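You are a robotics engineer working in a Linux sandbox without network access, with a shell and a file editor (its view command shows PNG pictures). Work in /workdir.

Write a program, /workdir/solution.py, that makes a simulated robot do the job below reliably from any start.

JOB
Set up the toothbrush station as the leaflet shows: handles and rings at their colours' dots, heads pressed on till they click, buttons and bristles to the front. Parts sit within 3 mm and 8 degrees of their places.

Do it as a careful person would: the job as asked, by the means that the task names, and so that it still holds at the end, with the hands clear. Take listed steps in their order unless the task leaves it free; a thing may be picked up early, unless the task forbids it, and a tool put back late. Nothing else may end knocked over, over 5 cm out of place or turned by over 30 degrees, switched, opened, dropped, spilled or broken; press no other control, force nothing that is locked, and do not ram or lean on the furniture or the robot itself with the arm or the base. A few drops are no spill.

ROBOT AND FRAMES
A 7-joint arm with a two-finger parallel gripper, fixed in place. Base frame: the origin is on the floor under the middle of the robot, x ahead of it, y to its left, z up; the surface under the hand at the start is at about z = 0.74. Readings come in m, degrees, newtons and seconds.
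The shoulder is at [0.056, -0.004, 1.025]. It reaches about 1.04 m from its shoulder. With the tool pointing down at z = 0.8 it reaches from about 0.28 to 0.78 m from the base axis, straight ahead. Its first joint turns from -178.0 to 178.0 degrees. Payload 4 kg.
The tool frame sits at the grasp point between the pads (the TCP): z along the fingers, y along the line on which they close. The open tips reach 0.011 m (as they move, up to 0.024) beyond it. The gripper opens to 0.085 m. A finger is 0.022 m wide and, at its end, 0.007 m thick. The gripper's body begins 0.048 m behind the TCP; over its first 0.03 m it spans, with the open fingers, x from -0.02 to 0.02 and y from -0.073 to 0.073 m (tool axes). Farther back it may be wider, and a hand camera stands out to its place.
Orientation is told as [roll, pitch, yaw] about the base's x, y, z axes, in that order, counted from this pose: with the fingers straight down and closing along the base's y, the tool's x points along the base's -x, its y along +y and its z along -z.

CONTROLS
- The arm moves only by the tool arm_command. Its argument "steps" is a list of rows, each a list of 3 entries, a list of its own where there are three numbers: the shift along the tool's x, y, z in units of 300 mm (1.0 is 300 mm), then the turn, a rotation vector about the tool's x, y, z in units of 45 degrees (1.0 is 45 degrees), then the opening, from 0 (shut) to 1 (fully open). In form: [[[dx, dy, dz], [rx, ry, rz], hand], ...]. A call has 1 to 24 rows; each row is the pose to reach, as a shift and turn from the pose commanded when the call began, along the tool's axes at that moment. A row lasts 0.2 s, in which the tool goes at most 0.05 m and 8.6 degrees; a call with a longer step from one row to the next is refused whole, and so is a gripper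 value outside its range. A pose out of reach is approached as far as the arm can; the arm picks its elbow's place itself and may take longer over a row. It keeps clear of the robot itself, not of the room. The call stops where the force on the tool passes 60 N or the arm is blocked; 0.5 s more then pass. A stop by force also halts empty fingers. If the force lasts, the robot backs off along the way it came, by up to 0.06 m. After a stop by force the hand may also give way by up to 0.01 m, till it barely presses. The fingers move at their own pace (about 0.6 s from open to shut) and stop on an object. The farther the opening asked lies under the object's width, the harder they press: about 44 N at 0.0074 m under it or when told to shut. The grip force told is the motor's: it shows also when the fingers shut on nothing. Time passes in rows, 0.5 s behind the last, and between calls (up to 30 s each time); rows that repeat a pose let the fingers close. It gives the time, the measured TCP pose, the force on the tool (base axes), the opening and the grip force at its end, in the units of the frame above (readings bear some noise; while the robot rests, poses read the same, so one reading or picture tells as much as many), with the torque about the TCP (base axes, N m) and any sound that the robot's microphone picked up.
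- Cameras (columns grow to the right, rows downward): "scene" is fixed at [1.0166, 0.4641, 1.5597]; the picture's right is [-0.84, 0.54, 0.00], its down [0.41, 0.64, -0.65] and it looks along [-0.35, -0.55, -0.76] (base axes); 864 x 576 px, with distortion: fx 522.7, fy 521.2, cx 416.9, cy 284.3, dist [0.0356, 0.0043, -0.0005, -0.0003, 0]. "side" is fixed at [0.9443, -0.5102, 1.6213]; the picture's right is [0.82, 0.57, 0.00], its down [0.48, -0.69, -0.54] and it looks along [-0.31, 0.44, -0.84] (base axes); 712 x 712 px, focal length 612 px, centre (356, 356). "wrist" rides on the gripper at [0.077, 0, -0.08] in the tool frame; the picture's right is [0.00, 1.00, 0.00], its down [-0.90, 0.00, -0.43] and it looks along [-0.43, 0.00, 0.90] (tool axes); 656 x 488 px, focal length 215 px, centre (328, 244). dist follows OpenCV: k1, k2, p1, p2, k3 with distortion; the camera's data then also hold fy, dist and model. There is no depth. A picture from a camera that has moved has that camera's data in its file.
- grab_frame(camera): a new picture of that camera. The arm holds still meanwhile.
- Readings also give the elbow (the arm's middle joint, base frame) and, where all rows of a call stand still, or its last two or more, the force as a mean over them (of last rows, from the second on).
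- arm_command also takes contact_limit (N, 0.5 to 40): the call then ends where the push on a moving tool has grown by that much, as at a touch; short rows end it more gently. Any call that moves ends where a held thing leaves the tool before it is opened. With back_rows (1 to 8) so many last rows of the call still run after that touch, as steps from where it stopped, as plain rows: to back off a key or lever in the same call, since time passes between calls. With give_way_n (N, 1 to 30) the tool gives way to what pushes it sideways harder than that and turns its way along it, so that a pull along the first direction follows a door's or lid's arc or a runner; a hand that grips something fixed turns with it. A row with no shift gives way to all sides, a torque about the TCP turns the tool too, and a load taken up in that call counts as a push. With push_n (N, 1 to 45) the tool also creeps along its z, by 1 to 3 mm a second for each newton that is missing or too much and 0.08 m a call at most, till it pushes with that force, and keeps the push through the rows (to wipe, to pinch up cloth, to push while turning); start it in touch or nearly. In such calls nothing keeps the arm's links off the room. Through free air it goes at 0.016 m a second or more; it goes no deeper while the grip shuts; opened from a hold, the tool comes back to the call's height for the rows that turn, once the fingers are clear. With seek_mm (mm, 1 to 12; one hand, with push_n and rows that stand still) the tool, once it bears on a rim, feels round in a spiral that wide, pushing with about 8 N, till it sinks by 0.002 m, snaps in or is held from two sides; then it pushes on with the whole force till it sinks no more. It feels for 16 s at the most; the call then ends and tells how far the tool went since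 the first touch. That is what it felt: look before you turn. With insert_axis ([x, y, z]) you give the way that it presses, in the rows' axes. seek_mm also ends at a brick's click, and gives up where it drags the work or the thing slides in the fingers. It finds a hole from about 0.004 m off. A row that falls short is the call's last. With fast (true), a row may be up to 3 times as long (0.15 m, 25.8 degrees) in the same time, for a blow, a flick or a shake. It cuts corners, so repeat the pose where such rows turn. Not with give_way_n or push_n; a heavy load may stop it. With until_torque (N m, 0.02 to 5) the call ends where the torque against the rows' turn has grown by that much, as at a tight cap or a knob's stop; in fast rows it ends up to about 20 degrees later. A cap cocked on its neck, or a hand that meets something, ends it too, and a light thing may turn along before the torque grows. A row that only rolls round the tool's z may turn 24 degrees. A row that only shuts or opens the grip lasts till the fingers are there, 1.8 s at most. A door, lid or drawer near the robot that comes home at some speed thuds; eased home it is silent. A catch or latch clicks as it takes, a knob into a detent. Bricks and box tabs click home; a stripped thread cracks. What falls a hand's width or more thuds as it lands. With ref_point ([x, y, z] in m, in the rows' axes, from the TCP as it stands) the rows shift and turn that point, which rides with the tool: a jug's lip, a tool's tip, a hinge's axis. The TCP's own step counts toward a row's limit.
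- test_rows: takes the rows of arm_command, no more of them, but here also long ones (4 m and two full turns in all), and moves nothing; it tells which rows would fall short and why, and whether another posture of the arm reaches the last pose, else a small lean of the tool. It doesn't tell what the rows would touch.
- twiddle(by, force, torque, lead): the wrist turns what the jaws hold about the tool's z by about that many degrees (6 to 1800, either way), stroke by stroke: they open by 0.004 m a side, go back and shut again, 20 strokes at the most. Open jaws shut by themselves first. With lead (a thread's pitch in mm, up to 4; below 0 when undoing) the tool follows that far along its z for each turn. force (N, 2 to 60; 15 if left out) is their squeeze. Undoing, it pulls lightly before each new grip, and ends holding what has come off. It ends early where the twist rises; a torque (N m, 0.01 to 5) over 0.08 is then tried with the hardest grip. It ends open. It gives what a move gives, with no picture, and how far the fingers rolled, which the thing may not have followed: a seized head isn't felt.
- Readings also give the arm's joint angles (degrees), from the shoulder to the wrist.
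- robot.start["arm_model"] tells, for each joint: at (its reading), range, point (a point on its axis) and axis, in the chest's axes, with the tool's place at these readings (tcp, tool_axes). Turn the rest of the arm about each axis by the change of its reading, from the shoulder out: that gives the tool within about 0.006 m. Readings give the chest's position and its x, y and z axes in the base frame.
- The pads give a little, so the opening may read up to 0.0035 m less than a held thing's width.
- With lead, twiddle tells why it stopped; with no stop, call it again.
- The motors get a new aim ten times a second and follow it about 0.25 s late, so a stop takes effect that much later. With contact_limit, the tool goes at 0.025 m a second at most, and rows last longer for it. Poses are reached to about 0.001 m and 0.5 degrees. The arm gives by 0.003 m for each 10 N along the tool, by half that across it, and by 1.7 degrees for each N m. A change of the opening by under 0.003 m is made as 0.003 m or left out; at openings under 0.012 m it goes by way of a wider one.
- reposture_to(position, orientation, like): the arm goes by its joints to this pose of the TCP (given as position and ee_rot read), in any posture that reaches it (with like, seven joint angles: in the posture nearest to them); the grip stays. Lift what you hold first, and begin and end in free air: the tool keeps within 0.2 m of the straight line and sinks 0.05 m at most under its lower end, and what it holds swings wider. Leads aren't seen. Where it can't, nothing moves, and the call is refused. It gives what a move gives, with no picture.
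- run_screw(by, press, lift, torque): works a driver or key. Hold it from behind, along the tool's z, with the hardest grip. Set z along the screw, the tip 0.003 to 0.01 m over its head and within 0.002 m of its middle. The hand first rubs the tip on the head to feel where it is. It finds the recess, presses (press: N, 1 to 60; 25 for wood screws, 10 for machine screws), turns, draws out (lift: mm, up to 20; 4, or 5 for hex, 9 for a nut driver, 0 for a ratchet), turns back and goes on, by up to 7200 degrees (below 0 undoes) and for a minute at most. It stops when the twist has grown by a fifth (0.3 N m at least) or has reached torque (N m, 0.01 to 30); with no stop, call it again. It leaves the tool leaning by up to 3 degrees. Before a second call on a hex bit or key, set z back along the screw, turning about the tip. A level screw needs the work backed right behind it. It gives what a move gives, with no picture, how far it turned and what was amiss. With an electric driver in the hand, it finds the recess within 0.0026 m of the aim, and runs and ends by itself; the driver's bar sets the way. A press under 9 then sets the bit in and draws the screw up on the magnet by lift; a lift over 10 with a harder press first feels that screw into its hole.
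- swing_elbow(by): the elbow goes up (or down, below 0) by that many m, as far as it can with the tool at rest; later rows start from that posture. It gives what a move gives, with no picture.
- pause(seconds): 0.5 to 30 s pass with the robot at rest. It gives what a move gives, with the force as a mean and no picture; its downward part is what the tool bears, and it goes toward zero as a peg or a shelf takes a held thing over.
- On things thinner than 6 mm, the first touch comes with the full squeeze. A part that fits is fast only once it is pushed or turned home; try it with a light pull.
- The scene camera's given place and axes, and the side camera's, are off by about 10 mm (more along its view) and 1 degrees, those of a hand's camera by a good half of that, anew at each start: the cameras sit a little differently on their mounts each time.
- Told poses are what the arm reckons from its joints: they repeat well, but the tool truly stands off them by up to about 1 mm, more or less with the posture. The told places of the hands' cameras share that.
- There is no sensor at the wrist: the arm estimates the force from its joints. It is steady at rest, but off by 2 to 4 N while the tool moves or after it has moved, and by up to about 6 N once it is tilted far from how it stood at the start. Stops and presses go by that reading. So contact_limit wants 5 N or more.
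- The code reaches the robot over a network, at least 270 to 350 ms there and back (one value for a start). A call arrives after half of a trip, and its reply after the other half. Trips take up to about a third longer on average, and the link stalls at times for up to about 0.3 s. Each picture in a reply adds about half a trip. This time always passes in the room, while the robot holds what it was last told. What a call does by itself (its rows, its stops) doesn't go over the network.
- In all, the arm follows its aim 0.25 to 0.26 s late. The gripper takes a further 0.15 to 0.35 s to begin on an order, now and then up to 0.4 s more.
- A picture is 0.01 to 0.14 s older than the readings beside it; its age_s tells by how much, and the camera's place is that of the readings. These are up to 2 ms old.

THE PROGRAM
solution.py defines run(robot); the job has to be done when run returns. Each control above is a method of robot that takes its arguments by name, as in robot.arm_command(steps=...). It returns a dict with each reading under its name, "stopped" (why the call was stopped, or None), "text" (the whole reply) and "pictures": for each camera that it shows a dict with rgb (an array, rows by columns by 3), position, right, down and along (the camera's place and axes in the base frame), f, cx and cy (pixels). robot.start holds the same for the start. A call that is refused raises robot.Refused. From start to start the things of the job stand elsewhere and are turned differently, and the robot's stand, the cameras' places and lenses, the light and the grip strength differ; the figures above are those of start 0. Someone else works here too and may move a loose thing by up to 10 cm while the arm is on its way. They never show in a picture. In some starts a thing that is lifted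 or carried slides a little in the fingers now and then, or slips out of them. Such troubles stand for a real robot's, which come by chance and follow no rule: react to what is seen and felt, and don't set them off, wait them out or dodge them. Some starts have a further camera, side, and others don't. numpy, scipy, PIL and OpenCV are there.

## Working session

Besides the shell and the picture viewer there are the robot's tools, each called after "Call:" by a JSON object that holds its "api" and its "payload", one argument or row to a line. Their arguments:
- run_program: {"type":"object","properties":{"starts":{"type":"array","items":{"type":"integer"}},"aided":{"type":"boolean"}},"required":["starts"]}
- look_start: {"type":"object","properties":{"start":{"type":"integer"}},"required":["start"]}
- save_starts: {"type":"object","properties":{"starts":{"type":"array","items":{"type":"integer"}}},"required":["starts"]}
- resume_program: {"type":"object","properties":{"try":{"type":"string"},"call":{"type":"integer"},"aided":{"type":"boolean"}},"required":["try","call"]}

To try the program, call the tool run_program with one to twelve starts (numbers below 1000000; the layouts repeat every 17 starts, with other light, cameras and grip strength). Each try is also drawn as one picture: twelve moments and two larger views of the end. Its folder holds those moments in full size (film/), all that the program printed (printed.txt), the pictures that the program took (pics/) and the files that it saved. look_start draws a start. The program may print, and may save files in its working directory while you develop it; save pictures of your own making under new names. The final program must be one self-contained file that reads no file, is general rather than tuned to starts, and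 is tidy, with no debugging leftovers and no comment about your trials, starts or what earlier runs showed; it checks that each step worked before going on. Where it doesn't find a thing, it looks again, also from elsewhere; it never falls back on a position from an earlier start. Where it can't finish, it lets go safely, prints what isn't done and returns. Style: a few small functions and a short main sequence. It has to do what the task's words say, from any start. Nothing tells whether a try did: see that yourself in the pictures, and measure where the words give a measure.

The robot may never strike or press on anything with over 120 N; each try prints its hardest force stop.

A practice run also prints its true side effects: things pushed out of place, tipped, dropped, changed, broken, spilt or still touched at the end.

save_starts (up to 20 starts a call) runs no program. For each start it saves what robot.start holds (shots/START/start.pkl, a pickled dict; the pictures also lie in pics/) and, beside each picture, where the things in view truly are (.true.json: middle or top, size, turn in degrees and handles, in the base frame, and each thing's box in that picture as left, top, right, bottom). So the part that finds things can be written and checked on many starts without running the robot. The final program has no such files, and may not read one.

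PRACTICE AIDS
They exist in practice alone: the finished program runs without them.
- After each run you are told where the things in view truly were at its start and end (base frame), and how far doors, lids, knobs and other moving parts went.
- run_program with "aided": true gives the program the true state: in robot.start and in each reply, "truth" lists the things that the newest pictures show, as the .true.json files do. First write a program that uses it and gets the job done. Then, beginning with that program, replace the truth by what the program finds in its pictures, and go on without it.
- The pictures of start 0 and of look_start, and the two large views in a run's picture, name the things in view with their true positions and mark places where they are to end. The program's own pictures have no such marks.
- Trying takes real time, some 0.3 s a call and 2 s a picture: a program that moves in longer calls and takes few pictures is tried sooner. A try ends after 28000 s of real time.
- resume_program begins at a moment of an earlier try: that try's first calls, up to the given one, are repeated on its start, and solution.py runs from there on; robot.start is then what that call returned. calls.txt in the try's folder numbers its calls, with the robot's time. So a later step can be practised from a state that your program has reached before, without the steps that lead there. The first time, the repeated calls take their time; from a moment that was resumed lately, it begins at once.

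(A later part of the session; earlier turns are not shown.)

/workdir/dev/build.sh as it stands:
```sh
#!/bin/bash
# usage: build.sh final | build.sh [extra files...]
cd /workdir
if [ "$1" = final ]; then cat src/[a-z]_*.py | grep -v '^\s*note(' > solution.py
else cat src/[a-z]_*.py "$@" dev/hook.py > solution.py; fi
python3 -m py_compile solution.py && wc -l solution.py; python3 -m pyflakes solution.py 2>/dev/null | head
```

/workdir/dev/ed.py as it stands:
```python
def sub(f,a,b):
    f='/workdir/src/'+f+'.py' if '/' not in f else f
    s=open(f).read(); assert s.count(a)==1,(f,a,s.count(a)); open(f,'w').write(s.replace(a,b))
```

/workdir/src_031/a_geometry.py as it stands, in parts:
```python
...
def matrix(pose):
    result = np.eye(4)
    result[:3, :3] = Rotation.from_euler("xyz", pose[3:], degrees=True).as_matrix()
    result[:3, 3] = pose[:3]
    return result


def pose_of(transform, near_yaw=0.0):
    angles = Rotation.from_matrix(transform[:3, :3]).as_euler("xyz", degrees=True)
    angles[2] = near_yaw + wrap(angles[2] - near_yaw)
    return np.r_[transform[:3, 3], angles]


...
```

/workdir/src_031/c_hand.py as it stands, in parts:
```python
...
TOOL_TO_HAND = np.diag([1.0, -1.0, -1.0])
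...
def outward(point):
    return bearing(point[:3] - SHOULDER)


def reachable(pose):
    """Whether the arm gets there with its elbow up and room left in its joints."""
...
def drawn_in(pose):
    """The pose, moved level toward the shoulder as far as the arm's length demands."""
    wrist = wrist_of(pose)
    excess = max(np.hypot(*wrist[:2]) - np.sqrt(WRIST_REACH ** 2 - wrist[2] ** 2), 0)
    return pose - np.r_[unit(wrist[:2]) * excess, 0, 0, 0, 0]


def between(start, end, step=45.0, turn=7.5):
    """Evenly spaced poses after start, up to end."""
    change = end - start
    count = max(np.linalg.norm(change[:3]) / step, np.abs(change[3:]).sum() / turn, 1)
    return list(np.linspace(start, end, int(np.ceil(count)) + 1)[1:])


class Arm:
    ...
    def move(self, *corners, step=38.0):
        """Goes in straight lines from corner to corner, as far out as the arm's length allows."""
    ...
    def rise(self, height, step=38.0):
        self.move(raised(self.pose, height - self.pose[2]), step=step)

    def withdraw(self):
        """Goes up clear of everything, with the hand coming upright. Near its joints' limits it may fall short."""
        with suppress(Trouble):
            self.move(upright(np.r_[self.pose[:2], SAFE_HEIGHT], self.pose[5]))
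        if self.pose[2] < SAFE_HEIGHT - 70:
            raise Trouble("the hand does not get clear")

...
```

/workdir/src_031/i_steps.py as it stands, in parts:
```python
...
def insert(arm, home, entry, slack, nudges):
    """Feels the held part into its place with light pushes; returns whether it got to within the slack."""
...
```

```bash
cd /workdir && cat dev/ed.py && ls src && cat dev/drop.py dev/m_drops.py dev/hook.py && sed -n 760,1130p solution_031.py
```

```text
def sub(f,a,b):
    f='/workdir/src/'+f+'.py' if '/' not in f else f
    s=open(f).read(); assert s.count(a)==1,(f,a,s.count(a)); open(f,'w').write(s.replace(a,b))
a_geometry.py
b_parts.py
c_hand.py
d_view.py
e_base.py
f_find.py
g_plan.py
h_bench.py
i_steps.py
z_main.py


# ---- dev: injected drops
_drop = {'armed': None, 'rng': None}
class _Dropper:
    def __init__(s, robot):
        s._r = robot; s.start = robot.start; s.Refused = robot.Refused
        _drop['rng'] = np.random.default_rng(int(abs(robot.start['pictures']['scene']['position'][0]) * 1e6) + SEED)
    def __getattr__(s, name): return getattr(s._r, name)
    def arm_command(s, steps, **kw):
        if _drop['armed'] is not None and len(steps) > 2:
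            if _drop['armed'] < len(steps) or 'contact_limit' in kw:
                k = min(_drop['armed'], len(steps) - 1); _drop['armed'] = None
                rows = [[a, b, c if i < k else _drop['open']] for i, (a, b, c) in enumerate(steps[:k + 3])]
                rep = s._r.arm_command(steps=rows + rows[-1:])
                note('    DROP at', np.multiply(rep['position'], 1000), rep.get('heard'))
                s._r.arm_command(steps=[[[0, 0, 0], [0, 0, 0], _drop['open']]] * 3)
                return s._r.arm_command(steps=[[[0, 0, -0.1], [0, 0, 0], _drop['open']], [[0, 0, -0.2], [0, 0, 0], _drop['open']], [[0, 0, -0.2], [0, 0, 0], 0]] + [[[0, 0, -0.2], [0, 0, 0], 0]] * 5)
            _drop['armed'] -= len(steps)
        return s._r.arm_command(steps=steps, **kw)
def arm_drop(bench, low=1, high=18):
    _drop['armed'] = int(_drop['rng'].integers(low, high)); _drop['open'] = (bench.held.shape.width + 8) / 85


SEED = 1
_take, _plan = take_part, {'now': False}
def take_part(bench, plan, wary):
    _take(bench, plan, wary)
    if _plan['now']:
        _plan['now'] = False; arm_drop(bench)
def run(robot):
    bench = Bench(_Dropper(robot))
    locate_base(bench); steps = leaflet_steps(bench); survey(bench, steps)
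    todo, skipped, rng = list(steps), [], _drop['rng']
    kinds = rng.choice(['cup', 'handle', 'ring', 'head', 'timer', 'tube'], 3, replace=False, p=[.2, .2, .2, .2, .1, .1])
    chosen = [[s for s in todo if s.kind == k][rng.integers(4) if k not in ('timer', 'tube') else 0] for k in kinds]
    print('drops:', ', '.join(map(str, chosen)))
    for step in todo:
        if step in skipped: continue
        steps.remove(step); steps.insert(0, step); _plan['now'] = step in chosen
        try: carry_out(bench, steps)
        except Trouble as t:
            print('GAVE UP', t); note('GAVE UP', t)
            break
        steps.remove(step)
    with suppress(Trouble):
        free_hand(bench); bench.arm.withdraw()


# ---- dev logging proxy
import pickle as _pickle, traceback as _tb
_run = run
_state = {'calls': 0, 'pics': 0, 'time': 0}
def note(*things):
    def show(t):
        if isinstance(t, (np.ndarray, list)) and len(t) and not isinstance(t[0], str): return str(np.round(t, 1).tolist()).replace(',', '')
        return f'{t:.2f}' if isinstance(t, (float, np.floating)) else str(t)
    with open('log.txt', 'a') as f: f.write(f"c{_state['calls']} p{_state['pics']} " + ' '.join(map(show, things)) + '\n')
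np.set_printoptions(suppress=True, linewidth=200)
class _Proxy:
    def __init__(s, robot):
        s._r = robot; s.start = robot.start; s.Refused = robot.Refused; s.log = []; s._keep('start', {}, robot.start)
    def _keep(s, name, kw, rep):
        rep = dict(rep)
        if rep.get('pictures'):
            rep['pictures'] = {c: {k: v for k, v in p.items() if k != 'rgb'} for c, p in rep['pictures'].items()}
            if name != 'start': _state['pics'] += 1
        _state['calls'] = len(s.log)
        if rep.get('heard') and 'push_n' not in kw: note('    HEARD', rep['heard'])
        if rep.get('stopped') and 'contact_limit' not in kw and 'push_n' not in kw: note('    STOPPED', rep['stopped'])
        s.log.append((name, kw, rep))
    def __getattr__(s, name):
        def call(**kw):
            rep = getattr(s._r, name)(**kw); s._keep(name, kw, rep); return rep
        return call
def run(robot):
    p = _Proxy(robot)
    try: _run(p)
    except Exception:
        note(_tb.format_exc()); print(_tb.format_exc().splitlines()[-1][:200])
        p.grab_frame(camera='wrist'); p.grab_frame(camera='scene')
    finally: _pickle.dump(p.log, open('log.pkl', 'wb'))
    """
    frame = upright(part.pose[:3]) if frame is None else frame
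    outer, inner = matrix(frame), np.linalg.inv(matrix(frame)) @ matrix(part.pose)

    def placed(values):
        return outer @ matrix(values[:6]) @ inner @ matrix(spin(values[6]))

    def outline(values, view):
        return part_outline(part.kind, (np.linalg.inv(placed(values)) @ np.r_[view.eye, 1])[:3])

    def project(values, view, points):
        transform = placed(values)
        return view.project(points @ transform[:3, :3].T + transform[:3, 3])

    free = [index for index in free if index < 6 or part.shape.period]
    values, share = fit_edges(views, start, free, outline, project, reaches, stiffness)
    return replace(part, pose=pose_of(placed(values), part.pose[5])), share


def outline_map(view, part, name):
    return view.sample(name, to_world(part.pose, part_outline(part.kind, to_local(part.pose, view.eye))[:, :3]))


def frontness(view, part):
    """How well the view bears out a part's turn: by the pale panel on a handle, else by the edges."""
    if part.kind != "handle":
        return outline_map(view, part, "edges").sum()
    points = to_world(part.pose, list(product(PANEL[:1], (-2.5, 0, 2.5), range(57, 86, 4))))
    facing = max(unit(to_local(part.pose, view.eye)[:2])[0] - 0.3, 0)
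    return facing * view.sample("open", points) @ (view.sample("pale", points) - view.sample(part.colour, points))


def fit_standing(views, part, free=(0, 1)):
    """Fits a standing part's place, and then its turn from wherever that may be."""
    fitted, share = fit_part(views, part, free)
    if not part.shape.period or share < FAINTEST:
        return fitted, share
    starts = [replace(part, pose=chain(fitted.pose, spin(turn))) for turn in np.arange(0, part.shape.period, 6)]
    starts.sort(key=lambda start: sum(frontness(view, start) for view in views))
    return best_fit(fit_part(views, start, free + (6,)) for start in starts[-3:])


def refine(views, part):
    """The fit of a standing part; where that is doubtful, the best of those from round about."""
    fits = [fit_standing(views, part)]
    if 0.15 < fits[0][1] < 0.6:
        fits += [fit_standing(views, replace(part, pose=shifted(part.pose, *row[:3]))) for row in circle(0, 5, 6)]
    return best_fit(fits)


def fit_held(views, held):
    """A held part's pose in the hand's frame, where it may have slid and turned, and the share of its edges found."""
    def merit(slide):
        points = to_world(chain(grip, slide[:6], inverse(grip), held.pose, spin(slide[6])), outline)
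        return np.min([view.sample("edges", points) for view in views], 0).mean() - 0.003 * np.linalg.norm(slide)

    views, grip = [view.from_hand() for view in views], upright(to_world(held.pose, [0, 0, held.shape.grips[0] + 12]))
    outline = part_outline(held.kind, to_local(held.pose, views[0].eye))[:, :3]
    rolls = (0,) if held.kind in ("ring", "tube") else (0, -2, 2, -4, 4, -6, 6)
    turns = (0, -8, 8) if held.kind == "handle" else (0,)
    slides = [np.array([x, 0, z, roll, pitch, 0, turn], float) for x, z, roll, pitch, turn
              in product((0, -2.5, 2.5), (0, 3, -3, -6), rolls, (0, -4, 4, -8, 8), turns)]
    free = (0, 1, 2, 3, 4) + (6,) * (len(turns) > 1)
    fits = [fit_part(views, held, free, (3, 2, 1.5, 1.5, 1.5), grip, slide, 0.2)
            for slide in slides[:1] + sorted(slides, key=merit)[-8:]]
    return max(fits, key=lambda fit: fit[1] + 0.04 * (fit is fits[0]))


def in_colour(marks, colour):
    return [(colour if name == "own" else name, wanted, points) for name, wanted, points in marks]


def search_turns(kind, step):
    """The turns at which to try a part's marks; only a head's differ from side to side."""
    return range(0, 360, step) if kind == "head" else [0]


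def nearest_views(views, part, least=0.75):
    shown = [view for view in views if outline_map(view, part, "open").mean() > least]
    return sorted(shown, key=lambda view: apart(view.eye, part.middle))[:4]


def candidates(sweep, kind, colour, allowed):
    """The parts of one kind that stand on the table or a tray and whose marks and edges fit, the best first."""
    levels = (-BASE_HEIGHT, TRAY_HEIGHT - BASE_HEIGHT)
    stances = [upright([0, 0, level], turn) for level in levels for turn in search_turns(kind, 45)]
    peaks = sweep.peaks(in_colour(SHAPES[kind].marks, colour), stances, 0.02, 12)
    tops, found = list(islice((peak for peak in peaks if allowed(peak[1])), 10)), []
    for score, pose in tops:
        near = nearest_views(sweep.views, Part(kind, colour, pose))
        if near and score > 0.25 * tops[0][0]:
            starts = [raised(pose, sweep.frame[2] + level - pose[2]) for level in levels]
            part, share = best_fit(refine(near, Part(kind, colour, start)) for start in starts)
            if share > 0.6 and all(apart(part.pose, other.pose) > 12 for _, other in found):
                found.append((share * score ** 0.3, part))
    return [part for _, part in sorted(found, key=lambda entry: -entry[0])]


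def on_base(pose, base):
    return box_gap(np.r_[pose[:2], base[2] - 1], base, *BASE_BOX) == 0


def find_parts(views, base, wanted):
    """The standing parts, at most as many of each (kind, colour) as wanted, and the pegs beside the rings."""
    def off_base(pose):
        return not on_base(pose, base)

    def beside_ring(pose):
        return 12 < min(apart(pose, part.pose) for part in found if part.kind == "ring") < 34

    sweep, found = Sweep(views, base, *SEARCH_AREA), []
    for (kind, colour), count in wanted.items():
        found += candidates(sweep, kind, colour, off_base)[:count]
    if any(part.kind == "ring" for part in found):
        found += candidates(sweep, "peg", "", beside_ring)
    return found


def any_stances(kind):
    """Poses of a part at every tilt, with its lowest point on the table, a tray, a holder or the base."""
    return [resting(kind, tipped([0, 0, level], heading, tilt, turn)) for turn in search_turns(kind, 90)
            for level in (-BASE_HEIGHT, TRAY_HEIGHT - BASE_HEIGHT, -10, 0) for tilt in np.linspace(0, 179, 13)
            for heading in np.linspace(0, 360, 1 + int(23 * np.sin(np.radians(tilt))), endpoint=False)]


def fit_freely(views, part, changes):
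    """The best fit of a part's whole pose, starting from each of the changes to it."""
    starts = [replace(part, pose=chain(part.pose, change)) for change in changes]
    reaches = 8, 6, 4, 3, 2, 1.5, 1.5
    return best_fit(fit_part(views, start, range(6), reaches, upright(start.middle)) for start in starts)


def likeness(views, part, marks):
    """How well a part's marks show where they should, from 0 to 1."""
    score = 1.0
    for name, wanted, points in marks:
        points = to_world(part.pose, points)
        shown, fits = np.array([[view.sample(key, points) for view in views] for key in ("open", name)])
        score *= (shown * (fits if wanted else 1 - fits)).sum() / (shown.sum() + 0.01)
    return score


def sight(views, part, room):
    """The views that show a stray part well; none if it is a picture on the leaflet, or cannot be where it seems."""
    axis = to_world(part.pose, [[0, 0, 0], [0, 0, part.shape.height]])
    if box_gap(axis, room.leaflet, *LEAFLET_BOX).min() == 0 or skin(part)[:, 2].min() < room.base[2] - BASE_HEIGHT - 4:
        return []
    near = nearest_views(views, part, 0.6)
    return near if len(near) > 1 else []


def stray_guesses(views, room, kind, colour, marks):
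    """The four likeliest poses of a stray part, roughly fitted."""
    peaks = islice(Sweep(views, room.base, *SEARCH_AREA).peaks(marks, any_stances(kind), 0.15, 6), 400)
    guesses = [(Part(kind, colour, pose), score ** 0.3) for score, pose in peaks]
    guesses = islice(((part, weight) for part, weight in guesses if sight(views, part, room)), 40)
    fits = [(*fit_freely(sight(views, part, room), part, [spin(0)]), weight) for part, weight in guesses]
    return [part for part, _, _ in sorted(fits, key=lambda fit: -fit[1] * fit[2]) if sight(views, part, room)][:4]


def find_stray(views, room, kind, colour):
    """A part, other than the room's, that lies, leans or stands where it fell, as a list of one or none."""
    known = [skin(part) for part in room.parts] + [to_world(room.base, dot[:, :3]) for dot in DOTS]
    for view, points in product(views, known):
        view.hide(points)
    marks = in_colour(FALLEN_MARKS.get(kind, SHAPES[kind].marks), colour)
    changes = [upright([0, 0, shift]) for shift in (0, -8, 8, -18, 18)]
    changes += [spin(turn) for turn in np.arange(30, SHAPES[kind].period, 30)]
    best, best_merit = [], 0.42
    for guess in stray_guesses(views, room, kind, colour, marks):
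        near = sight(views, guess, room)
        part, share = fit_freely(near, fit_freely(near, guess, changes)[0], changes)
        merit = share * likeness(near, part, marks) ** 0.3
        if share > 0.5 and merit > best_merit and sight(views, part, room):
            part = straightened(part, room.base)
            best, best_merit = [fit_standing(near, part)[0] if part.stands else part], merit
    return best


def straightened(part, base):
    """The part as it truly stands, if it seems to stand, either way up for a ring, on a known surface."""
    if part.kind == "ring" and lean(part.pose) > 90:
        part = replace(part, pose=chain(part.pose, [0, 0, part.shape.height, 180, 0, 0]))
    if lean(part.pose) > (12 if part.kind == "ring" else 6):
        return part
    foot = part.middle - [0, 0, part.shape.height / 2]
    for level in (-BASE_HEIGHT, TRAY_HEIGHT - BASE_HEIGHT, 0):
        if abs(base[2] + level - foot[2]) < 1.8:
            foot[2] = base[2] + level
    return replace(part, pose=upright(foot, part.pose[5]))


# ---------------------------------------------------------------- keeping clear, and choosing grips

FREE_SPOTS = tuple(product((130, 155), (0, -70, 70)))  # in the base's frame


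def part_balls(part):
    """A part as discs (x, y, z, radius) across its axis."""
    profile = part.shape.profile
    heights = np.unique(np.r_[np.arange(0, part.shape.height, 12), [row[0] for row in profile]])
    spots = [(0, y, height, thick) for height, (thick, wide) in zip(heights, section(profile, heights))
             for y in np.unique(np.linspace(thick - wide, wide - thick, 5))]
    spots = np.array(spots + [(5.5, 0, part.shape.height, 6.3)] * (part.kind == "head"))
    return np.c_[to_world(part.pose, spots[:, :3]), spots[:, 3]]


def carried(poses, balls):
    """Balls given in the hand's frame, at each of the hand's poses."""
    return np.array([np.c_[to_world(pose, balls[:, :3]), balls[:, 3]] for pose in poses])


def gaps_to_parts(balls, parts):
    """The least gap between each set of balls and the parts, counting all the room below a part as taken."""
    gaps = np.full(len(balls), np.inf)
    for part in parts:
        columns = part_balls(part)
        columns[:, 2] += columns[:, 3] * np.sin(np.radians(lean(part.pose)))
        spread = np.linalg.norm(columns[:, :2] - part.pose[:2], axis=1).max()
        near = np.linalg.norm(balls[..., :2] - part.pose[:2], axis=-1) - balls[..., 3] < spread + 50
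        chosen = balls[near][:, None]
        aside = np.linalg.norm(chosen[..., :2] - columns[:, :2], axis=-1) - columns[:, 3]
        gap = np.hypot(np.maximum(aside, 0), np.maximum(chosen[..., 2] - columns[:, 2], 0)) - chosen[..., 3]
        np.minimum.at(gaps, np.nonzero(near)[0], gap.min(1))
    return gaps


@dataclass
class Room:
    """What the hand has to keep clear of."""
    base: np.ndarray
    leaflet: np.ndarray
    parts: list

    def gaps(self, balls, over_base=False):
        """The least gap between each set of balls and the parts, the leaflet and, unless over it, the base."""
        boxes = [(self.leaflet, *LEAFLET_BOX)] + ([] if over_base else [(self.base, *BASE_BOX)])
        gaps = [(box_gap(balls[..., :3], *box) - balls[..., 3]).min(1) for box in boxes]
        return np.min(gaps + [gaps_to_parts(balls, self.parts)], 0)


@dataclass
class Plan:
    """How to bring a part elsewhere: the hand's poses for taking and putting it, and the fingers' width and play."""
    cost: float = np.inf
    part: Part = None
    take: np.ndarray = None
    put: np.ndarray = None
    width: float = 0.0
    play: float = TAKING_PLAY


def grip_pose(point, width, pitch, yaw):
    """The hand's pose over a point, with the lowest corner of the fingertips level with it."""
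    shift = np.clip(pitch / 3, -6, 6)
    lift = (11 - abs(shift)) * abs(np.sin(np.radians(pitch)))
    turned = np.array([0, 0, lift, 0, pitch, yaw])
    return turned + np.r_[point - matrix(turned)[:3, :3] @ [shift, 0, tip_height(width)], 0, 0, 0]


def facing_out(pose):
    """The same pose, with its yaw counted from the side that faces away from the shoulder."""
    return np.r_[pose[:5], outward(pose) + wrap(pose[5] - outward(pose))]


def best_pose(poses, opening, room, over_base=False):
    """The cheapest of the hand's poses that is in reach and clear, as (cost, pose)."""
    poses = [pose for pose in map(facing_out, poses)
             if reachable(pose) and reachable(raised(pose, 60)) and reachable(drawn_in(raised(pose, 170)))]
    if not poses:
        return np.inf, None
    gaps = room.gaps(carried(poses, hand_balls(round(opening))), over_base)
    costs = [0.012 * abs(pose[5] - outward(pose)) + 0.04 * apart(pose, drawn_in(raised(pose, 170))) for pose in poses]
    costs = np.where(gaps > 1, costs + 0.12 * np.maximum(8 - gaps, 0) ** 2, np.inf)
    return costs.min(), poses[costs.argmin()]


def plan_grip(part, seat, room):
    """The best plan for bringing a standing part to its seat."""
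    def hand_at(pose, play):
        point, yaws = to_world(pose, [0, 0, height]), pose[5] + turn + np.arange(0, 360, shape.period or 10)
        poses = [grip_pose(point, shape.width, pitch, yaw) for yaw in yaws]
        return best_pose(poses, shape.width + play, room, on_base(pose, room.base))

    shape, best = part.shape, Plan()
    for pitch, height, turn in product(sorted(range(-40, 41, 5), key=abs), shape.grips, shape.turns):
        cost = 0.1 * abs(pitch) + 0.015 * abs(turn - np.median(shape.turns)) + shape.grips.index(height)
        hand = grip_pose([0, 0, height], shape.width, pitch, turn)
        if cost < best.cost and fits_in_hand(to_local(hand, surface_points(part.kind)), shape.width):
            (take_cost, take), (put_cost, put) = hand_at(part.pose, TAKING_PLAY), hand_at(seat, PUTTING_PLAY)
            if cost + take_cost + put_cost < best.cost:
                best = Plan(cost + take_cost + put_cost, part, take, put, shape.width)
    return best


def clears_floor(hand, floor):
    """Whether all of the hand but its fingertips stays above that height."""
    balls = carried([hand], hand_balls(WIDE_OPENING)[hand_balls(WIDE_OPENING)[:, 2] > 15])[0]
    return (balls[:, 2] - balls[:, 3]).min() > floor + 10


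def fallen_grips(part, room):
    """The ways to take a fallen part across its axis, as plans that have no end yet, the best first."""
    floor, grips = skin(part)[:, 2].min(), []
    fits = (TAKING_PLAY, 9, 0), (7, 9, 2), (7, 5, 4)  # the fingers' play, their depth under the axis, and the cost
    for height, pitch, side in product(part.shape.waists, range(-70, 71, 10), (0, 180)):
        width, point = 2 * section(part.shape.profile, height).max(), to_world(part.pose, [0, 0, height])
        for play, depth, cost in fits:
            tips = np.r_[point[:2], max(point[2] - depth, floor + 2.5)]
            hand = grip_pose(tips, width, pitch, bearing(matrix(part.pose)[:3, 2]) + side)
            if clears_floor(hand, floor) and fits_in_hand(to_local(hand, skin(part)), width):
                take_cost, take = best_pose([hand], width + play, room)
                cost += take_cost + 0.0005 * pitch ** 2 + part.shape.waists.index(height)
                grips.append(Plan(cost, part, take, None, width, play))
    return sorted(grips, key=lambda grip: grip.cost)


def plan_tip(grips, goals, room):
    """The best plan for bringing a fallen part, with one of the grips, to one of the goal poses."""
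    best = Plan()
    for grip in grips:
        if grip.cost < best.cost:
            puts = [chain(goal, inverse(grip.part.pose), grip.take) for goal in goals]
            puts = [put for put in puts if abs(put[4]) < 78 and abs(put[3]) < 5 and clears_floor(put, TABLE_HEIGHT)]
            cost, put = best_pose(puts, WIDE_OPENING, room)
            if put is not None and grip.cost + cost + 0.0005 * put[4] ** 2 < best.cost:
                best = replace(grip, cost=grip.cost + cost + 0.0005 * put[4] ** 2, put=put)
    return best


def free_poses(part, tilt, room):
    """Poses of a fallen part at that tilt on the bare table in front of the base, with room around them."""
    turn = Rotation.from_matrix(matrix(part.pose)[:3, :3]).as_euler("ZYZ", degrees=True)[2]
    poses = []
    for (x, y), heading in product(FREE_SPOTS, range(0, 360, 20)):
        pose = tipped([0, 0, 0], room.base[5] + heading, tilt, turn)
        pose[:3] = to_world(room.base, [x, y, -BASE_HEIGHT]) - to_world(pose, [0, 0, part.shape.height / 2]) * [1, 1, 0]
        if tilt > 0 or part.shape.period < 360 or abs(wrap(pose[5] - room.base[5])) < 100:
            poses.append(resting(part.kind, pose))
    gaps = room.gaps(np.array([part_balls(replace(part, pose=pose)) for pose in poses]))
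    return [pose for pose, gap in zip(poses, gaps) if gap > 18]


def plan_standing_up(part, room):
    """A plan that stands a fallen part on the table or, failing that, lays it where it can be stood up from."""
    def standing_up(fallen):
        goals = [pose for tilt in part.shape.rests for pose in free_poses(fallen, tilt, room)]
        return plan_tip(fallen_grips(fallen, room), goals, room)

    plan = standing_up(part)
    if plan.part is not None:
        return plan
    grips = fallen_grips(part, room)
    plans = [(plan_tip(grips, [pose], room), pose) for pose in free_poses(part, 89, room)]
    plans = sorted((entry for entry in plans if entry[0].part is not None), key=lambda entry: entry[0].cost)
    return next((plan for plan, pose in plans if standing_up(replace(part, pose=pose)).cost < plan.cost + 12), Plan())


def plan_rolling(part, room):
    """A plan for wiping over a lying part's top with the shut fingers, to roll it toward the side with more room."""
    across = unit(np.cross(matrix(part.pose)[:3, 2], [0, 0, 1]))
    way = max((across, -across), key=lambda way: room.gaps(part_balls(part)[None] + np.r_[12 * way, 0])[0])
    stroke = np.r_[22 * way, 0, 0, 0]
    tops = [to_world(part.pose, [0, 0, height]) + [0, 0, section(part.shape.profile, height)[0]]
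            for height in part.shape.waists]
    starts = [grip_pose(top - 5 * way, SLIT, 0, bearing(way) + turn) for top in tops for turn in (0, 90, 180, 270)]
    cost, start = best_pose([pose for pose in starts if best_pose([pose + stroke], SLIT, room)[0] < 5], SLIT, room)
    return Plan(cost, part, start, start + stroke) if cost < np.inf and 75 < lean(part.pose) < 105 else Plan()


def route(start, goal, balls, room):
```

```bash
cd /workdir && python3 - <<'EOF'
import sys; sys.path.insert(0,'dev')
from ed import sub
sub('c_hand','''class Arm:
''','''def path(start, end, step):
    """The rows of a straight move, drawn in where the arm is too short for it."""
    corners = [drawn_in(pose) for pose in between(start, end, step)]
    return [pose for leg in zip([start] + corners, corners) for pose in between(*leg)]


class Arm:
''')
sub('c_hand','poses = [drawn_in(pose) for pose in between(self.pose, corner, step)]','poses = path(self.pose, corner, step)')
EOF
dev/build.sh final && cat > dev/t_rows.py <<'EOF'
import sys; sys.path.insert(0,'/workdir')
import numpy as np, importlib
S=importlib.import_module(sys.argv[1])
from scipy.spatial.transform import Rotation as R
class Refused(Exception): pass
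class Mock:
    Refused=Refused
    def __init__(s,pose): s.pose=pose; s.start=s.reply(); s.worst=[0,0]
    def reply(s):
        p=s.pose
        return dict(position=p[:3]/1000,ee_rot=[-p[3],-p[4],p[5]+180],grip_width=.05,stopped=None,**{'joint angles':[0]*6+[p[5]-S.outward(p)]})
    def arm_command(s,steps,**k):
        assert 1<=len(steps)<=24
        last=np.eye(4)
        for a,b,c in steps:
            T=np.eye(4); T[:3,3]=S.TOOL_TO_HAND@np.array(a)*300; T[:3,:3]=R.from_rotvec(S.TOOL_TO_HAND@np.array(b)*45,degrees=True).as_matrix()
            d=np.linalg.norm(T[:3,3]-last[:3,3]); t=np.degrees(R.from_matrix(last[:3,:3].T@T[:3,:3]).magnitude())
            W[0]=max(W[0],d); W[1]=max(W[1],t)
            if d>50 or t>8.6: raise Refused('long')
            last=T
        s.pose=S.pose_of(S.matrix(s.pose)@last,s.pose[5]); return s.reply()
W=[0,0]; rng=np.random.default_rng(0); bad=0;n=0
def rnd():
    while True:
        r,h=rng.uniform(450,880),rng.uniform(-80,50)
        p=np.r_[r*np.cos(np.radians(h)),r*np.sin(np.radians(h)),rng.uniform(750,1200),0,rng.choice([0,rng.uniform(-75,75)]),h+rng.uniform(-140,140)]
        p=S.drawn_in(p)
        if S.reachable(p): return p
for i in range(1500):
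    for what in ('move','withdraw','rise'):
        a=S.Arm(Mock(rnd())); n+=1
        try:
            if what=='move': a.move(rnd())
            elif what=='withdraw': a.withdraw()
            else: a.rise(rng.uniform(950,1250))
        except S.Trouble as t: bad+=1
print(n,'moves',bad,'troubles; longest row',W)
EOF
python3 dev/t_rows.py solution_031; python3 dev/t_rows.py solution
```

```text
1507 solution.py
4500 moves 164 troubles; longest row [np.float64(73.06041751794645), np.float64(7.4982403383165614)]
4500 moves 0 troubles; longest row [np.float64(44.998632491442415), np.float64(7.4982403383165614)]
```

```bash
cd /workdir && sed -i 's/^SEED = .*/SEED = 2/' dev/m_drops.py && dev/build.sh dev/drop.py dev/m_drops.py && cat dev/rep.py
```

```text
1609 solution.py
import re,sys,glob
# compact report: only what is unusual
for run in sys.argv[1:]:
  for d in sorted(glob.glob(f'/workdir/runs/{run}*'),key=lambda x:int(x.split('start')[-1])):
    L=[l.rstrip() for l in open(d+'/log.txt')]; out=[]; cur=''; pushes=[]; press=[]; checks=[]
    def flush():
        if len(pushes)>1: out.append(f'{cur} pushes '+' '.join(pushes))
        pushes.clear()
    for l in L:
        m=re.match(r'c(\d+) p(\d+) +(\w+) ?(.*)',l)
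        if not m:
            if 'Error' in l or 'Trouble:' in l: out.append(l[:150])
            continue
        c,p,k,r=m.groups(); arr=[[float(x) for x in a.split()] for a in re.findall(r'\[([-0-9. ]+)\]',r)]
        if k=='plan':
            flush(); cur=re.match(r'[a-z ]+',r).group(0).strip()
        elif k=='take':
            sh=float(r.split()[-1])
            if sh<0.7 or max(map(abs,arr[0][:2]))>1.5 or abs(arr[0][5])>5: out.append(f'p{p} take {r}')
        elif k=='near':
            low=[x for x in r.split() if float(x.split(':')[1])<0.4 and 'peg' not in x]
            if low: out.append(f'p{p} near {low}')
        elif k=='held':
            sh=float(r.split(']')[2].split()[0])
            if sh<0.6 or max(map(abs,arr[0]))>1.9 or max(map(abs,arr[1]))>2.5: out.append(f'c{c} p{p} {cur} held {arr[0]} {arr[1]} {sh}')
        elif k=='seat':
            if float(r.split()[-1])<0.55 or max(map(abs,arr[0]))>2: out.append(f'p{p} {cur} seat {r}')
        elif k=='push': pushes.append(r.split(')')[0].replace(' ','')[1:]+':'+str(arr[0][2]))
        elif k=='press': press.append(r.split()[0]+':'+str(arr[0][2])+r.split()[-1][:1])
        elif k=='check':
            sh=float(r.split()[-1]); checks.append(sh)
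            if sh<0.48 or max(map(abs,arr[0][:2]))>2 or abs(arr[0][5])>4: out.append(f'p{p} {cur} check {r}')
        elif k in('TROUBLE','HEARD','STOPPED','RECOVER') and 'snap' not in r: out.append(f'c{c} p{p} {k} {r[:110]}')
    flush()
    print('==',d.split('/')[-1],len(checks),'checks; press',' '.join(press)); [print('  ',o[:200]) for o in out]
```

Call:
{"api": "run_program", "payload": {
  "starts": [500,501,502,503,504,505,506,507],
  "aided": true
}}

```text
start 500: the program ran to its end; ended at 2511 s after 1244 calls; force stops 1, the hardest at 62 N; side effects: none; picture: runs/034_start500/film.png
truly, at the start (base frame, m): drip cup middle [0.642, -0.394, 0.766], turned 176.0 degrees; teal brush handle middle [0.581, -0.277, 0.829], turned 94.0 degrees; teal marker ring middle [0.711, 0.214, 0.752], turned 87.0 degrees; drip cup middle [0.704, -0.286, 0.766], turned -160.0 degrees; pink brush handle middle [0.589, -0.405, 0.829], turned 94.0 degrees; pink marker ring middle [0.717, 0.342, 0.752], turned 87.0 degrees; drip cup middle [0.636, -0.331, 0.766], turned 6.0 degrees; blue brush handle middle [0.577, -0.213, 0.829], turned 94.0 degrees; blue marker ring middle [0.708, 0.15, 0.752], turned 87.0 degrees; drip cup middle [0.717, -0.213, 0.766], turned 111.0 degrees; yellow brush handle middle [0.585, -0.341, 0.829], turned 94.0 degrees; yellow marker ring middle [0.699, 0.273, 0.752], turned 104.0 degrees; mint toothpaste tube middle [0.568, 0.237, 0.811], turned 129.0 degrees; sand timer middle [0.553, 0.153, 0.79], turned -66.0 degrees; brush head middle [0.63, 0.154, 0.784], turned 87.0 degrees; brush head middle [0.633, 0.218, 0.784], turned 87.0 degrees
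truly, at the end (base frame, m): drip cup middle [0.594, 0.054, 0.764], turned -114.0 degrees; teal brush handle middle [0.594, -0.114, 0.831], turned 96.0 degrees; teal marker ring middle [0.594, -0.114, 0.889], turned 126.0 degrees; drip cup middle [0.593, -0.057, 0.764], turned -180.0 degrees; pink brush handle middle [0.594, -0.057, 0.831], turned 90.0 degrees; pink marker ring middle [0.594, -0.057, 0.889], turned 48.0 degrees; drip cup middle [0.594, -0.002, 0.764], turned 76.0 degrees; blue brush handle middle [0.593, -0.002, 0.831], turned 91.0 degrees; blue marker ring middle [0.594, -0.002, 0.889], turned 62.0 degrees; drip cup middle [0.594, -0.114, 0.764], turned -141.0 degrees; yellow brush handle middle [0.594, 0.054, 0.831], turned 94.0 degrees; yellow marker ring middle [0.594, 0.055, 0.889], turned 93.0 degrees; mint toothpaste tube middle [0.568, 0.237, 0.811], turned 129.0 degrees; sand timer middle [0.553, 0.153, 0.79], turned -66.0 degrees; brush head middle [0.629, 0.181, 0.756], turned -101.0 degrees; brush head middle [0.633, 0.218, 0.784], turned 87.0 degrees
drops: cup, blue ring, blue handle
Setback with the cup: the fingers are empty.
Setback with the blue handle: the fingers are empty.
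Setback with the blue ring: the fingers are empty.
Setback with the head: it does not click.
Setback with the head: there is no room to pick up the fallen head.
Setback with the head: there is no room to pick up the fallen head.
Setback with the head: there is no room to pick up the fallen head.
Setback with the head: there is no room to pick up the fallen head.
Setback with the head: there is no room to pick up the fallen head.
Setback with the head: there is no room to pick up the fallen head.
Setback with the head: there is no room to pick up the fallen head.
Setback with the head: there is no room to pick up the fallen head.
GAVE UP the head could not be put in place

start 501: the program ran to its end; ended at 1562 s after 873 calls; force stops 0; side effects: none; picture: runs/034_start501/film.png
truly, at the start (base frame, m): drip cup middle [0.645, -0.396, 0.766], turned 12.0 degrees; teal brush handle middle [0.56, -0.283, 0.829], turned 90.0 degrees; teal marker ring middle [0.696, 0.204, 0.752], turned -24.0 degrees; drip cup middle [0.61, -0.338, 0.766], turned 90.0 degrees; pink brush handle middle [0.56, -0.411, 0.829], turned 90.0 degrees; pink marker ring middle [0.715, 0.348, 0.752], turned 90.0 degrees; drip cup middle [0.726, -0.34, 0.766], turned -99.0 degrees; blue brush handle middle [0.56, -0.219, 0.829], turned 90.0 degrees; blue marker ring middle [0.717, 0.156, 0.752], turned 90.0 degrees; drip cup middle [0.725, -0.213, 0.766], turned 30.0 degrees; yellow brush handle middle [0.56, -0.347, 0.829], turned 90.0 degrees; yellow marker ring middle [0.701, 0.28, 0.752], turned -169.0 degrees; mint toothpaste tube middle [0.583, 0.354, 0.811], turned -11.0 degrees; sand timer middle [0.532, 0.326, 0.79], turned -12.0 degrees; brush head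 middle [0.639, 0.155, 0.784], turned 90.0 degrees; brush head middle [0.639, 0.219, 0.784], turned 90.0 degrees
truly, at the end (base frame, m): drip cup middle [0.593, -0.058, 0.764], turned 2.0 degrees; teal brush handle middle [0.592, -0.114, 0.831], turned 90.0 degrees; teal marker ring middle [0.592, -0.114, 0.889], turned -54.0 degrees; drip cup middle [0.592, 0.054, 0.764], turned 99.0 degrees; pink brush handle middle [0.592, -0.057, 0.831], turned 90.0 degrees; pink marker ring middle [0.592, -0.058, 0.889], turned 52.0 degrees; drip cup middle [0.593, -0.003, 0.764], turned -29.0 degrees; blue brush handle middle [0.593, -0.002, 0.831], turned 91.0 degrees; blue marker ring middle [0.593, -0.002, 0.889], turned 80.0 degrees; drip cup middle [0.593, -0.114, 0.764], turned 50.0 degrees; yellow brush handle middle [0.592, 0.054, 0.831], turned 91.0 degrees; yellow marker ring middle [0.592, 0.054, 0.889], turned -178.0 degrees; mint toothpaste tube middle [0.654, -0.085, 0.809], turned -90.0 degrees; sand timer middle [0.654, 0.026, 0.788], turned -40.0 degrees; brush head middle [0.595, -0.114, 0.93], turned 89.0 degrees; brush head middle [0.594, -0.057, 0.93], turned 89.0 degrees
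drops: teal handle, timer, cup
Setback with the cup: the fingers are empty.
Setback with the teal handle: the fingers are empty.
Setback with the timer: the fingers are empty.

start 502: the program ran to its end; ended at 1292 s after 734 calls; force stops 0; side effects: none; picture: runs/034_start502/film.png
truly, at the start (base frame, m): drip cup middle [0.635, -0.261, 0.766], turned 90.0 degrees; teal brush handle middle [0.51, -0.133, 0.829], turned 90.0 degrees; teal marker ring middle [0.647, 0.393, 0.752], turned -163.0 degrees; drip cup middle [0.596, -0.182, 0.766], turned -87.0 degrees; pink brush handle middle [0.51, -0.261, 0.829], turned 90.0 degrees; pink marker ring middle [0.655, 0.501, 0.752], turned 90.0 degrees; drip cup middle [0.672, -0.103, 0.766], turned -115.0 degrees; blue brush handle middle [0.51, -0.069, 0.829], turned 90.0 degrees; blue marker ring middle [0.636, 0.316, 0.752], turned -102.0 degrees; drip cup middle [0.687, -0.255, 0.766], turned -93.0 degrees; yellow brush handle middle [0.51, -0.197, 0.829], turned 90.0 degrees; yellow marker ring middle [0.64, 0.44, 0.752], turned -87.0 degrees; mint toothpaste tube middle [0.509, 0.409, 0.811], turned -23.0 degrees; sand timer middle [0.495, 0.455, 0.79], turned 90.0 degrees; brush head middle [0.577, 0.309, 0.784], turned 90.0 degrees; brush head middle [0.577, 0.373, 0.784], turned 90.0 degrees
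truly, at the end (base frame, m): drip cup middle [0.543, 0.093, 0.764], turned 151.0 degrees; teal brush handle middle [0.541, 0.035, 0.831], turned 89.0 degrees; teal marker ring middle [0.541, 0.035, 0.889], turned 116.0 degrees; drip cup middle [0.542, 0.147, 0.764], turned -53.0 degrees; pink brush handle middle [0.542, 0.093, 0.831], turned 89.0 degrees; pink marker ring middle [0.542, 0.093, 0.889], turned 59.0 degrees; drip cup middle [0.542, 0.035, 0.764], turned -104.0 degrees; blue brush handle middle [0.541, 0.147, 0.831], turned 90.0 degrees; blue marker ring middle [0.542, 0.147, 0.889], turned -98.0 degrees; drip cup middle [0.542, 0.203, 0.764], turned -33.0 degrees; yellow brush handle middle [0.541, 0.203, 0.831], turned 90.0 degrees; yellow marker ring middle [0.541, 0.203, 0.889], turned -79.0 degrees; mint toothpaste tube middle [0.604, 0.064, 0.809], turned 90.0 degrees; sand timer middle [0.604, 0.176, 0.788], turned 30.0 degrees; brush head middle [0.544, 0.035, 0.93], turned 90.0 degrees; brush head middle [0.544, 0.093, 0.93], turned 89.0 degrees
drops: cup, head, blue ring
Setback with the cup: the fingers are empty.
Setback with the blue ring: the fingers are empty.
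Setback with the head: the fingers are empty.

start 503: the program ran to its end; ended at 1512 s after 791 calls; force stops 0; side effects: none; picture: runs/034_start503/film.png
truly, at the start (base frame, m): drip cup middle [0.671, -0.206, 0.766], turned 150.0 degrees; teal brush handle middle [0.56, -0.283, 0.829], turned 90.0 degrees; teal marker ring middle [0.709, 0.234, 0.752], turned 89.0 degrees; drip cup middle [0.733, -0.338, 0.766], turned -96.0 degrees; pink brush handle middle [0.56, -0.411, 0.829], turned 90.0 degrees; pink marker ring middle [0.712, 0.362, 0.752], turned 89.0 degrees; drip cup middle [0.621, -0.362, 0.766], turned 117.0 degrees; blue brush handle middle [0.56, -0.219, 0.829], turned 90.0 degrees; blue marker ring middle [0.708, 0.17, 0.752], turned 89.0 degrees; drip cup middle [0.614, -0.294, 0.766], turned -114.0 degrees; yellow brush handle middle [0.56, -0.347, 0.829], turned 90.0 degrees; yellow marker ring middle [0.71, 0.298, 0.752], turned 89.0 degrees; mint toothpaste tube middle [0.573, 0.247, 0.811], turned -65.0 degrees; sand timer middle [0.565, 0.351, 0.79], turned -78.0 degrees; brush head middle [0.63, 0.172, 0.784], turned 89.0 degrees; brush head middle [0.632, 0.236, 0.784], turned 89.0 degrees
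truly, at the end (base frame, m): drip cup middle [0.593, -0.114, 0.764], turned 169.0 degrees; teal brush handle middle [0.592, -0.114, 0.831], turned 90.0 degrees; teal marker ring middle [0.592, -0.114, 0.889], turned 61.0 degrees; drip cup middle [0.594, 0.053, 0.764], turned -26.0 degrees; pink brush handle middle [0.592, -0.058, 0.831], turned 90.0 degrees; pink marker ring middle [0.592, -0.058, 0.889], turned 51.0 degrees; drip cup middle [0.592, -0.058, 0.764], turned 45.0 degrees; blue brush handle middle [0.591, -0.001, 0.831], turned 90.0 degrees; blue marker ring middle [0.591, -0.001, 0.889], turned 71.0 degrees; drip cup middle [0.592, -0.002, 0.764], turned 162.0 degrees; yellow brush handle middle [0.593, 0.054, 0.831], turned 91.0 degrees; yellow marker ring middle [0.593, 0.054, 0.889], turned 80.0 degrees; mint toothpaste tube middle [0.654, -0.086, 0.809], turned 90.0 degrees; sand timer middle [0.654, 0.026, 0.788], turned -107.0 degrees; brush head middle [0.595, -0.114, 0.93], turned 90.0 degrees; brush head middle [0.594, -0.058, 0.93], turned 89.0 degrees
drops: head, blue handle, cup
Setback with the cup: the fingers are empty.
Setback with the cup: the arm stopped on its way (stopped in row 6: the held thing left the tool; the commanded pose is now the measured one).
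Setback with the blue handle: the fingers are empty.
Setback with the head: the fingers are empty.

start 504: the program ran to its end; ended at 1536 s after 892 calls; force stops 0; side effects: none; picture: runs/034_start504/film.png
truly, at the start (base frame, m): drip cup middle [0.596, -0.259, 0.766], turned -95.0 degrees; teal brush handle middle [0.547, -0.322, 0.829], turned 90.0 degrees; teal marker ring middle [0.657, 0.179, 0.752], turned 165.0 degrees; drip cup middle [0.671, -0.387, 0.766], turned 90.0 degrees; pink brush handle middle [0.546, -0.45, 0.829], turned 90.0 degrees; pink marker ring middle [0.661, 0.289, 0.752], turned 89.0 degrees; drip cup middle [0.604, -0.422, 0.766], turned 6.0 degrees; blue brush handle middle [0.547, -0.258, 0.829], turned 90.0 degrees; blue marker ring middle [0.659, 0.097, 0.752], turned 89.0 degrees; drip cup middle [0.619, -0.369, 0.766], turned 170.0 degrees; yellow brush handle middle [0.546, -0.386, 0.829], turned 90.0 degrees; yellow marker ring middle [0.661, 0.225, 0.752], turned 89.0 degrees; mint toothpaste tube middle [0.521, 0.167, 0.811], turned 84.0 degrees; sand timer middle [0.524, 0.22, 0.79], turned 139.0 degrees; brush head middle [0.582, 0.097, 0.784], turned 89.0 degrees; brush head middle [0.582, 0.161, 0.784], turned 89.0 degrees
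truly, at the end (base frame, m): drip cup middle [0.543, -0.053, 0.764], turned -103.0 degrees; teal brush handle middle [0.541, -0.163, 0.831], turned 92.0 degrees; teal marker ring middle [0.541, -0.163, 0.889], turned 62.0 degrees; drip cup middle [0.543, -0.108, 0.764], turned 78.0 degrees; pink brush handle middle [0.542, -0.109, 0.831], turned 90.0 degrees; pink marker ring middle [0.541, -0.108, 0.889], turned 50.0 degrees; drip cup middle [0.543, 0.003, 0.764], turned 69.0 degrees; blue brush handle middle [0.542, -0.052, 0.831], turned 91.0 degrees; blue marker ring middle [0.542, -0.052, 0.889], turned 66.0 degrees; drip cup middle [0.542, -0.164, 0.764], turned 119.0 degrees; yellow brush handle middle [0.544, 0.004, 0.831], turned 92.0 degrees; yellow marker ring middle [0.543, 0.004, 0.889], turned 70.0 degrees; mint toothpaste tube middle [0.604, -0.136, 0.809], turned -91.0 degrees; sand timer middle [0.604, -0.023, 0.788], turned 79.0 degrees; brush head middle [0.544, -0.163, 0.93], turned 90.0 degrees; brush head middle [0.544, -0.109, 0.93], turned 90.0 degrees
drops: blue handle, timer, tube
Setback with the blue handle: the fingers are empty.
Setback with the timer: the fingers are empty.
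Setback with the timer: the fingers are empty.
Setback with the tube: the fingers are empty.

start 505: the program ran to its end; ended at 2500 s after 1305 calls; force stops 0; side effects: none; picture: runs/034_start505/film.png
truly, at the start (base frame, m): drip cup middle [0.233, -0.65, 0.766], turned 30.0 degrees; teal brush handle middle [0.267, -0.525, 0.829], turned 45.0 degrees; teal marker ring middle [0.727, -0.27, 0.752], turned 45.0 degrees; drip cup middle [0.318, -0.701, 0.766], turned -133.0 degrees; pink brush handle middle [0.176, -0.616, 0.829], turned 45.0 degrees; pink marker ring middle [0.817, -0.179, 0.752], turned 45.0 degrees; drip cup middle [0.384, -0.628, 0.766], turned 147.0 degrees; blue brush handle middle [0.312, -0.48, 0.829], turned 45.0 degrees; blue marker ring middle [0.661, -0.309, 0.752], turned -104.0 degrees; drip cup middle [0.432, -0.599, 0.766], turned -49.0 degrees; yellow brush handle middle [0.222, -0.571, 0.829], turned 45.0 degrees; yellow marker ring middle [0.755, -0.229, 0.752], turned 149.0 degrees; mint toothpaste tube middle [0.638, -0.14, 0.811], turned -50.0 degrees; sand timer middle [0.722, -0.112, 0.79], turned -152.0 degrees; brush head middle [0.627, -0.26, 0.784], turned 45.0 degrees; brush head middle [0.672, -0.215, 0.784], turned 45.0 degrees
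truly, at the end (base frame, m): drip cup middle [0.41, -0.429, 0.764], turned 50.0 degrees; teal brush handle middle [0.409, -0.428, 0.831], turned 45.0 degrees; teal marker ring middle [0.409, -0.429, 0.889], turned 16.0 degrees; drip cup middle [0.529, -0.31, 0.764], turned -63.0 degrees; pink brush handle middle [0.448, -0.389, 0.831], turned 45.0 degrees; pink marker ring middle [0.448, -0.389, 0.889], turned 16.0 degrees; drip cup middle [0.449, -0.389, 0.764], turned -113.0 degrees; blue brush handle middle [0.489, -0.349, 0.831], turned 45.0 degrees; blue marker ring middle [0.489, -0.35, 0.889], turned -80.0 degrees; drip cup middle [0.489, -0.35, 0.764], turned -3.0 degrees; yellow brush handle middle [0.529, -0.309, 0.831], turned 45.0 degrees; yellow marker ring middle [0.528, -0.31, 0.889], turned 118.0 degrees; mint toothpaste tube middle [0.626, -0.446, 0.75], turned 61.0 degrees; sand timer middle [0.552, -0.374, 0.788], turned 168.0 degrees; brush head middle [0.411, -0.43, 0.93], turned 45.0 degrees; brush head middle [0.45, -0.39, 0.93], turned 45.0 degrees
drops: tube, yellow handle, cup
Setback with the cup: the fingers are empty.
Setback with the yellow handle: the fingers are empty.
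Setback with the tube: the fingers are empty.
GAVE UP the tube could not be put in place

start 506: the program ran to its end; ended at 2182 s after 974 calls; force stops 0; side effects: none; picture: runs/034_start506/film.png
truly, at the start (base frame, m): drip cup middle [0.688, -0.443, 0.766], turned -95.0 degrees; teal brush handle middle [0.529, -0.325, 0.829], turned 88.0 degrees; teal marker ring middle [0.662, 0.182, 0.752], turned 90.0 degrees; drip cup middle [0.577, -0.334, 0.766], turned 84.0 degrees; pink brush handle middle [0.524, -0.453, 0.829], turned 88.0 degrees; pink marker ring middle [0.645, 0.307, 0.752], turned 102.0 degrees; drip cup middle [0.586, -0.393, 0.766], turned -40.0 degrees; blue brush handle middle [0.531, -0.261, 0.829], turned 88.0 degrees; blue marker ring middle [0.647, 0.136, 0.752], turned -123.0 degrees; drip cup middle [0.685, -0.289, 0.766], turned -19.0 degrees; yellow brush handle middle [0.526, -0.389, 0.829], turned 88.0 degrees; yellow marker ring middle [0.662, 0.246, 0.752], turned 90.0 degrees; mint toothpaste tube middle [0.502, 0.165, 0.811], turned 90.0 degrees; sand timer middle [0.506, 0.107, 0.79], turned 88.0 degrees; brush head middle [0.584, 0.118, 0.784], turned 90.0 degrees; brush head middle [0.584, 0.182, 0.784], turned 90.0 degrees
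truly, at the end (base frame, m): drip cup middle [0.544, 0.003, 0.764], turned -14.0 degrees; teal brush handle middle [0.543, -0.164, 0.831], turned 90.0 degrees; teal marker ring middle [0.662, 0.182, 0.752], turned 90.0 degrees; drip cup middle [0.543, -0.053, 0.764], turned -156.0 degrees; pink brush handle middle [0.543, -0.108, 0.831], turned 89.0 degrees; pink marker ring middle [0.646, 0.307, 0.752], turned 102.0 degrees; drip cup middle [0.543, -0.165, 0.764], turned -20.0 degrees; blue brush handle middle [0.542, -0.053, 0.831], turned 90.0 degrees; blue marker ring middle [0.647, 0.136, 0.752], turned -123.0 degrees; drip cup middle [0.543, -0.108, 0.764], turned -39.0 degrees; yellow brush handle middle [0.673, -0.151, 0.821], turned 113.0 degrees; yellow marker ring middle [0.662, 0.246, 0.752], turned 90.0 degrees; mint toothpaste tube middle [0.502, 0.165, 0.811], turned 90.0 degrees; sand timer middle [0.543, 0.149, 0.761], turned 140.0 degrees; brush head middle [0.584, 0.118, 0.784], turned 90.0 degrees; brush head middle [0.584, 0.182, 0.784], turned 88.0 degrees
drops: yellow handle, head, tube
Setback with the yellow handle: the fingers are empty.
Setback with the yellow handle: there is no room to pick up the fallen timer.
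Setback with the yellow handle: there is no room to pick up the fallen timer.
Setback with the yellow handle: there is no room to pick up the fallen timer.
Setback with the yellow handle: there is no room to pick up the fallen timer.
Setback with the yellow handle: there is no room to pick up the fallen timer.
Setback with the yellow handle: there is no room to pick up the fallen timer.
GAVE UP the yellow handle could not be put in place

start 507: the program ran to its end; ended at 2820 s after 1382 calls; force stops 0; side effects: none; picture: runs/034_start507/film.png
truly, at the start (base frame, m): drip cup middle [0.622, -0.306, 0.766], turned -1.0 degrees; teal brush handle middle [0.56, -0.233, 0.829], turned 90.0 degrees; teal marker ring middle [0.705, 0.273, 0.752], turned 90.0 degrees; drip cup middle [0.731, -0.355, 0.766], turned 9.0 degrees; pink brush handle middle [0.56, -0.361, 0.829], turned 90.0 degrees; pink marker ring middle [0.721, 0.413, 0.752], turned 162.0 degrees; drip cup middle [0.622, -0.167, 0.766], turned 93.0 degrees; blue brush handle middle [0.56, -0.169, 0.829], turned 90.0 degrees; blue marker ring middle [0.705, 0.209, 0.752], turned 90.0 degrees; drip cup middle [0.727, -0.195, 0.766], turned -12.0 degrees; yellow brush handle middle [0.56, -0.297, 0.829], turned 90.0 degrees; yellow marker ring middle [0.705, 0.337, 0.752], turned 90.0 degrees; mint toothpaste tube middle [0.562, 0.292, 0.811], turned 120.0 degrees; sand timer middle [0.545, 0.355, 0.79], turned 90.0 degrees; brush head middle [0.627, 0.209, 0.784], turned 90.0 degrees; brush head middle [0.627, 0.273, 0.784], turned 90.0 degrees
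truly, at the end (base frame, m): drip cup middle [0.593, 0.048, 0.764], turned 9.0 degrees; teal brush handle middle [0.592, -0.063, 0.831], turned 90.0 degrees; teal marker ring middle [0.591, -0.064, 0.889], turned 62.0 degrees; drip cup middle [0.594, 0.104, 0.764], turned 124.0 degrees; pink brush handle middle [0.591, -0.008, 0.831], turned 90.0 degrees; pink marker ring middle [0.592, -0.008, 0.889], turned 133.0 degrees; drip cup middle [0.592, -0.064, 0.764], turned 123.0 degrees; blue brush handle middle [0.593, 0.048, 0.831], turned 90.0 degrees; blue marker ring middle [0.593, 0.048, 0.889], turned 70.0 degrees; drip cup middle [0.592, -0.008, 0.764], turned -32.0 degrees; yellow brush handle middle [0.593, 0.104, 0.831], turned 90.0 degrees; yellow marker ring middle [0.593, 0.105, 0.889], turned 72.0 degrees; mint toothpaste tube middle [0.562, 0.292, 0.811], turned 120.0 degrees; sand timer middle [0.545, 0.355, 0.79], turned 90.0 degrees; brush head middle [0.594, -0.063, 0.93], turned 90.0 degrees; brush head middle [0.594, -0.008, 0.93], turned 90.0 degrees
drops: cup, head, timer
Setback with the cup: the fingers are empty.
Setback with the head: the fingers are empty.
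Setback with the head: the fingers are empty.
Setback with the head: the fingers are empty.
Setback with the head: the fingers are empty.
Setback with the head: the fingers are empty.
Setback with the head: the fingers are empty.
Setback with the head: the fingers are empty.
Setback with the head: the fingers are empty.
Setback with the head: the fingers are empty.
GAVE UP the head could not be put in place
```

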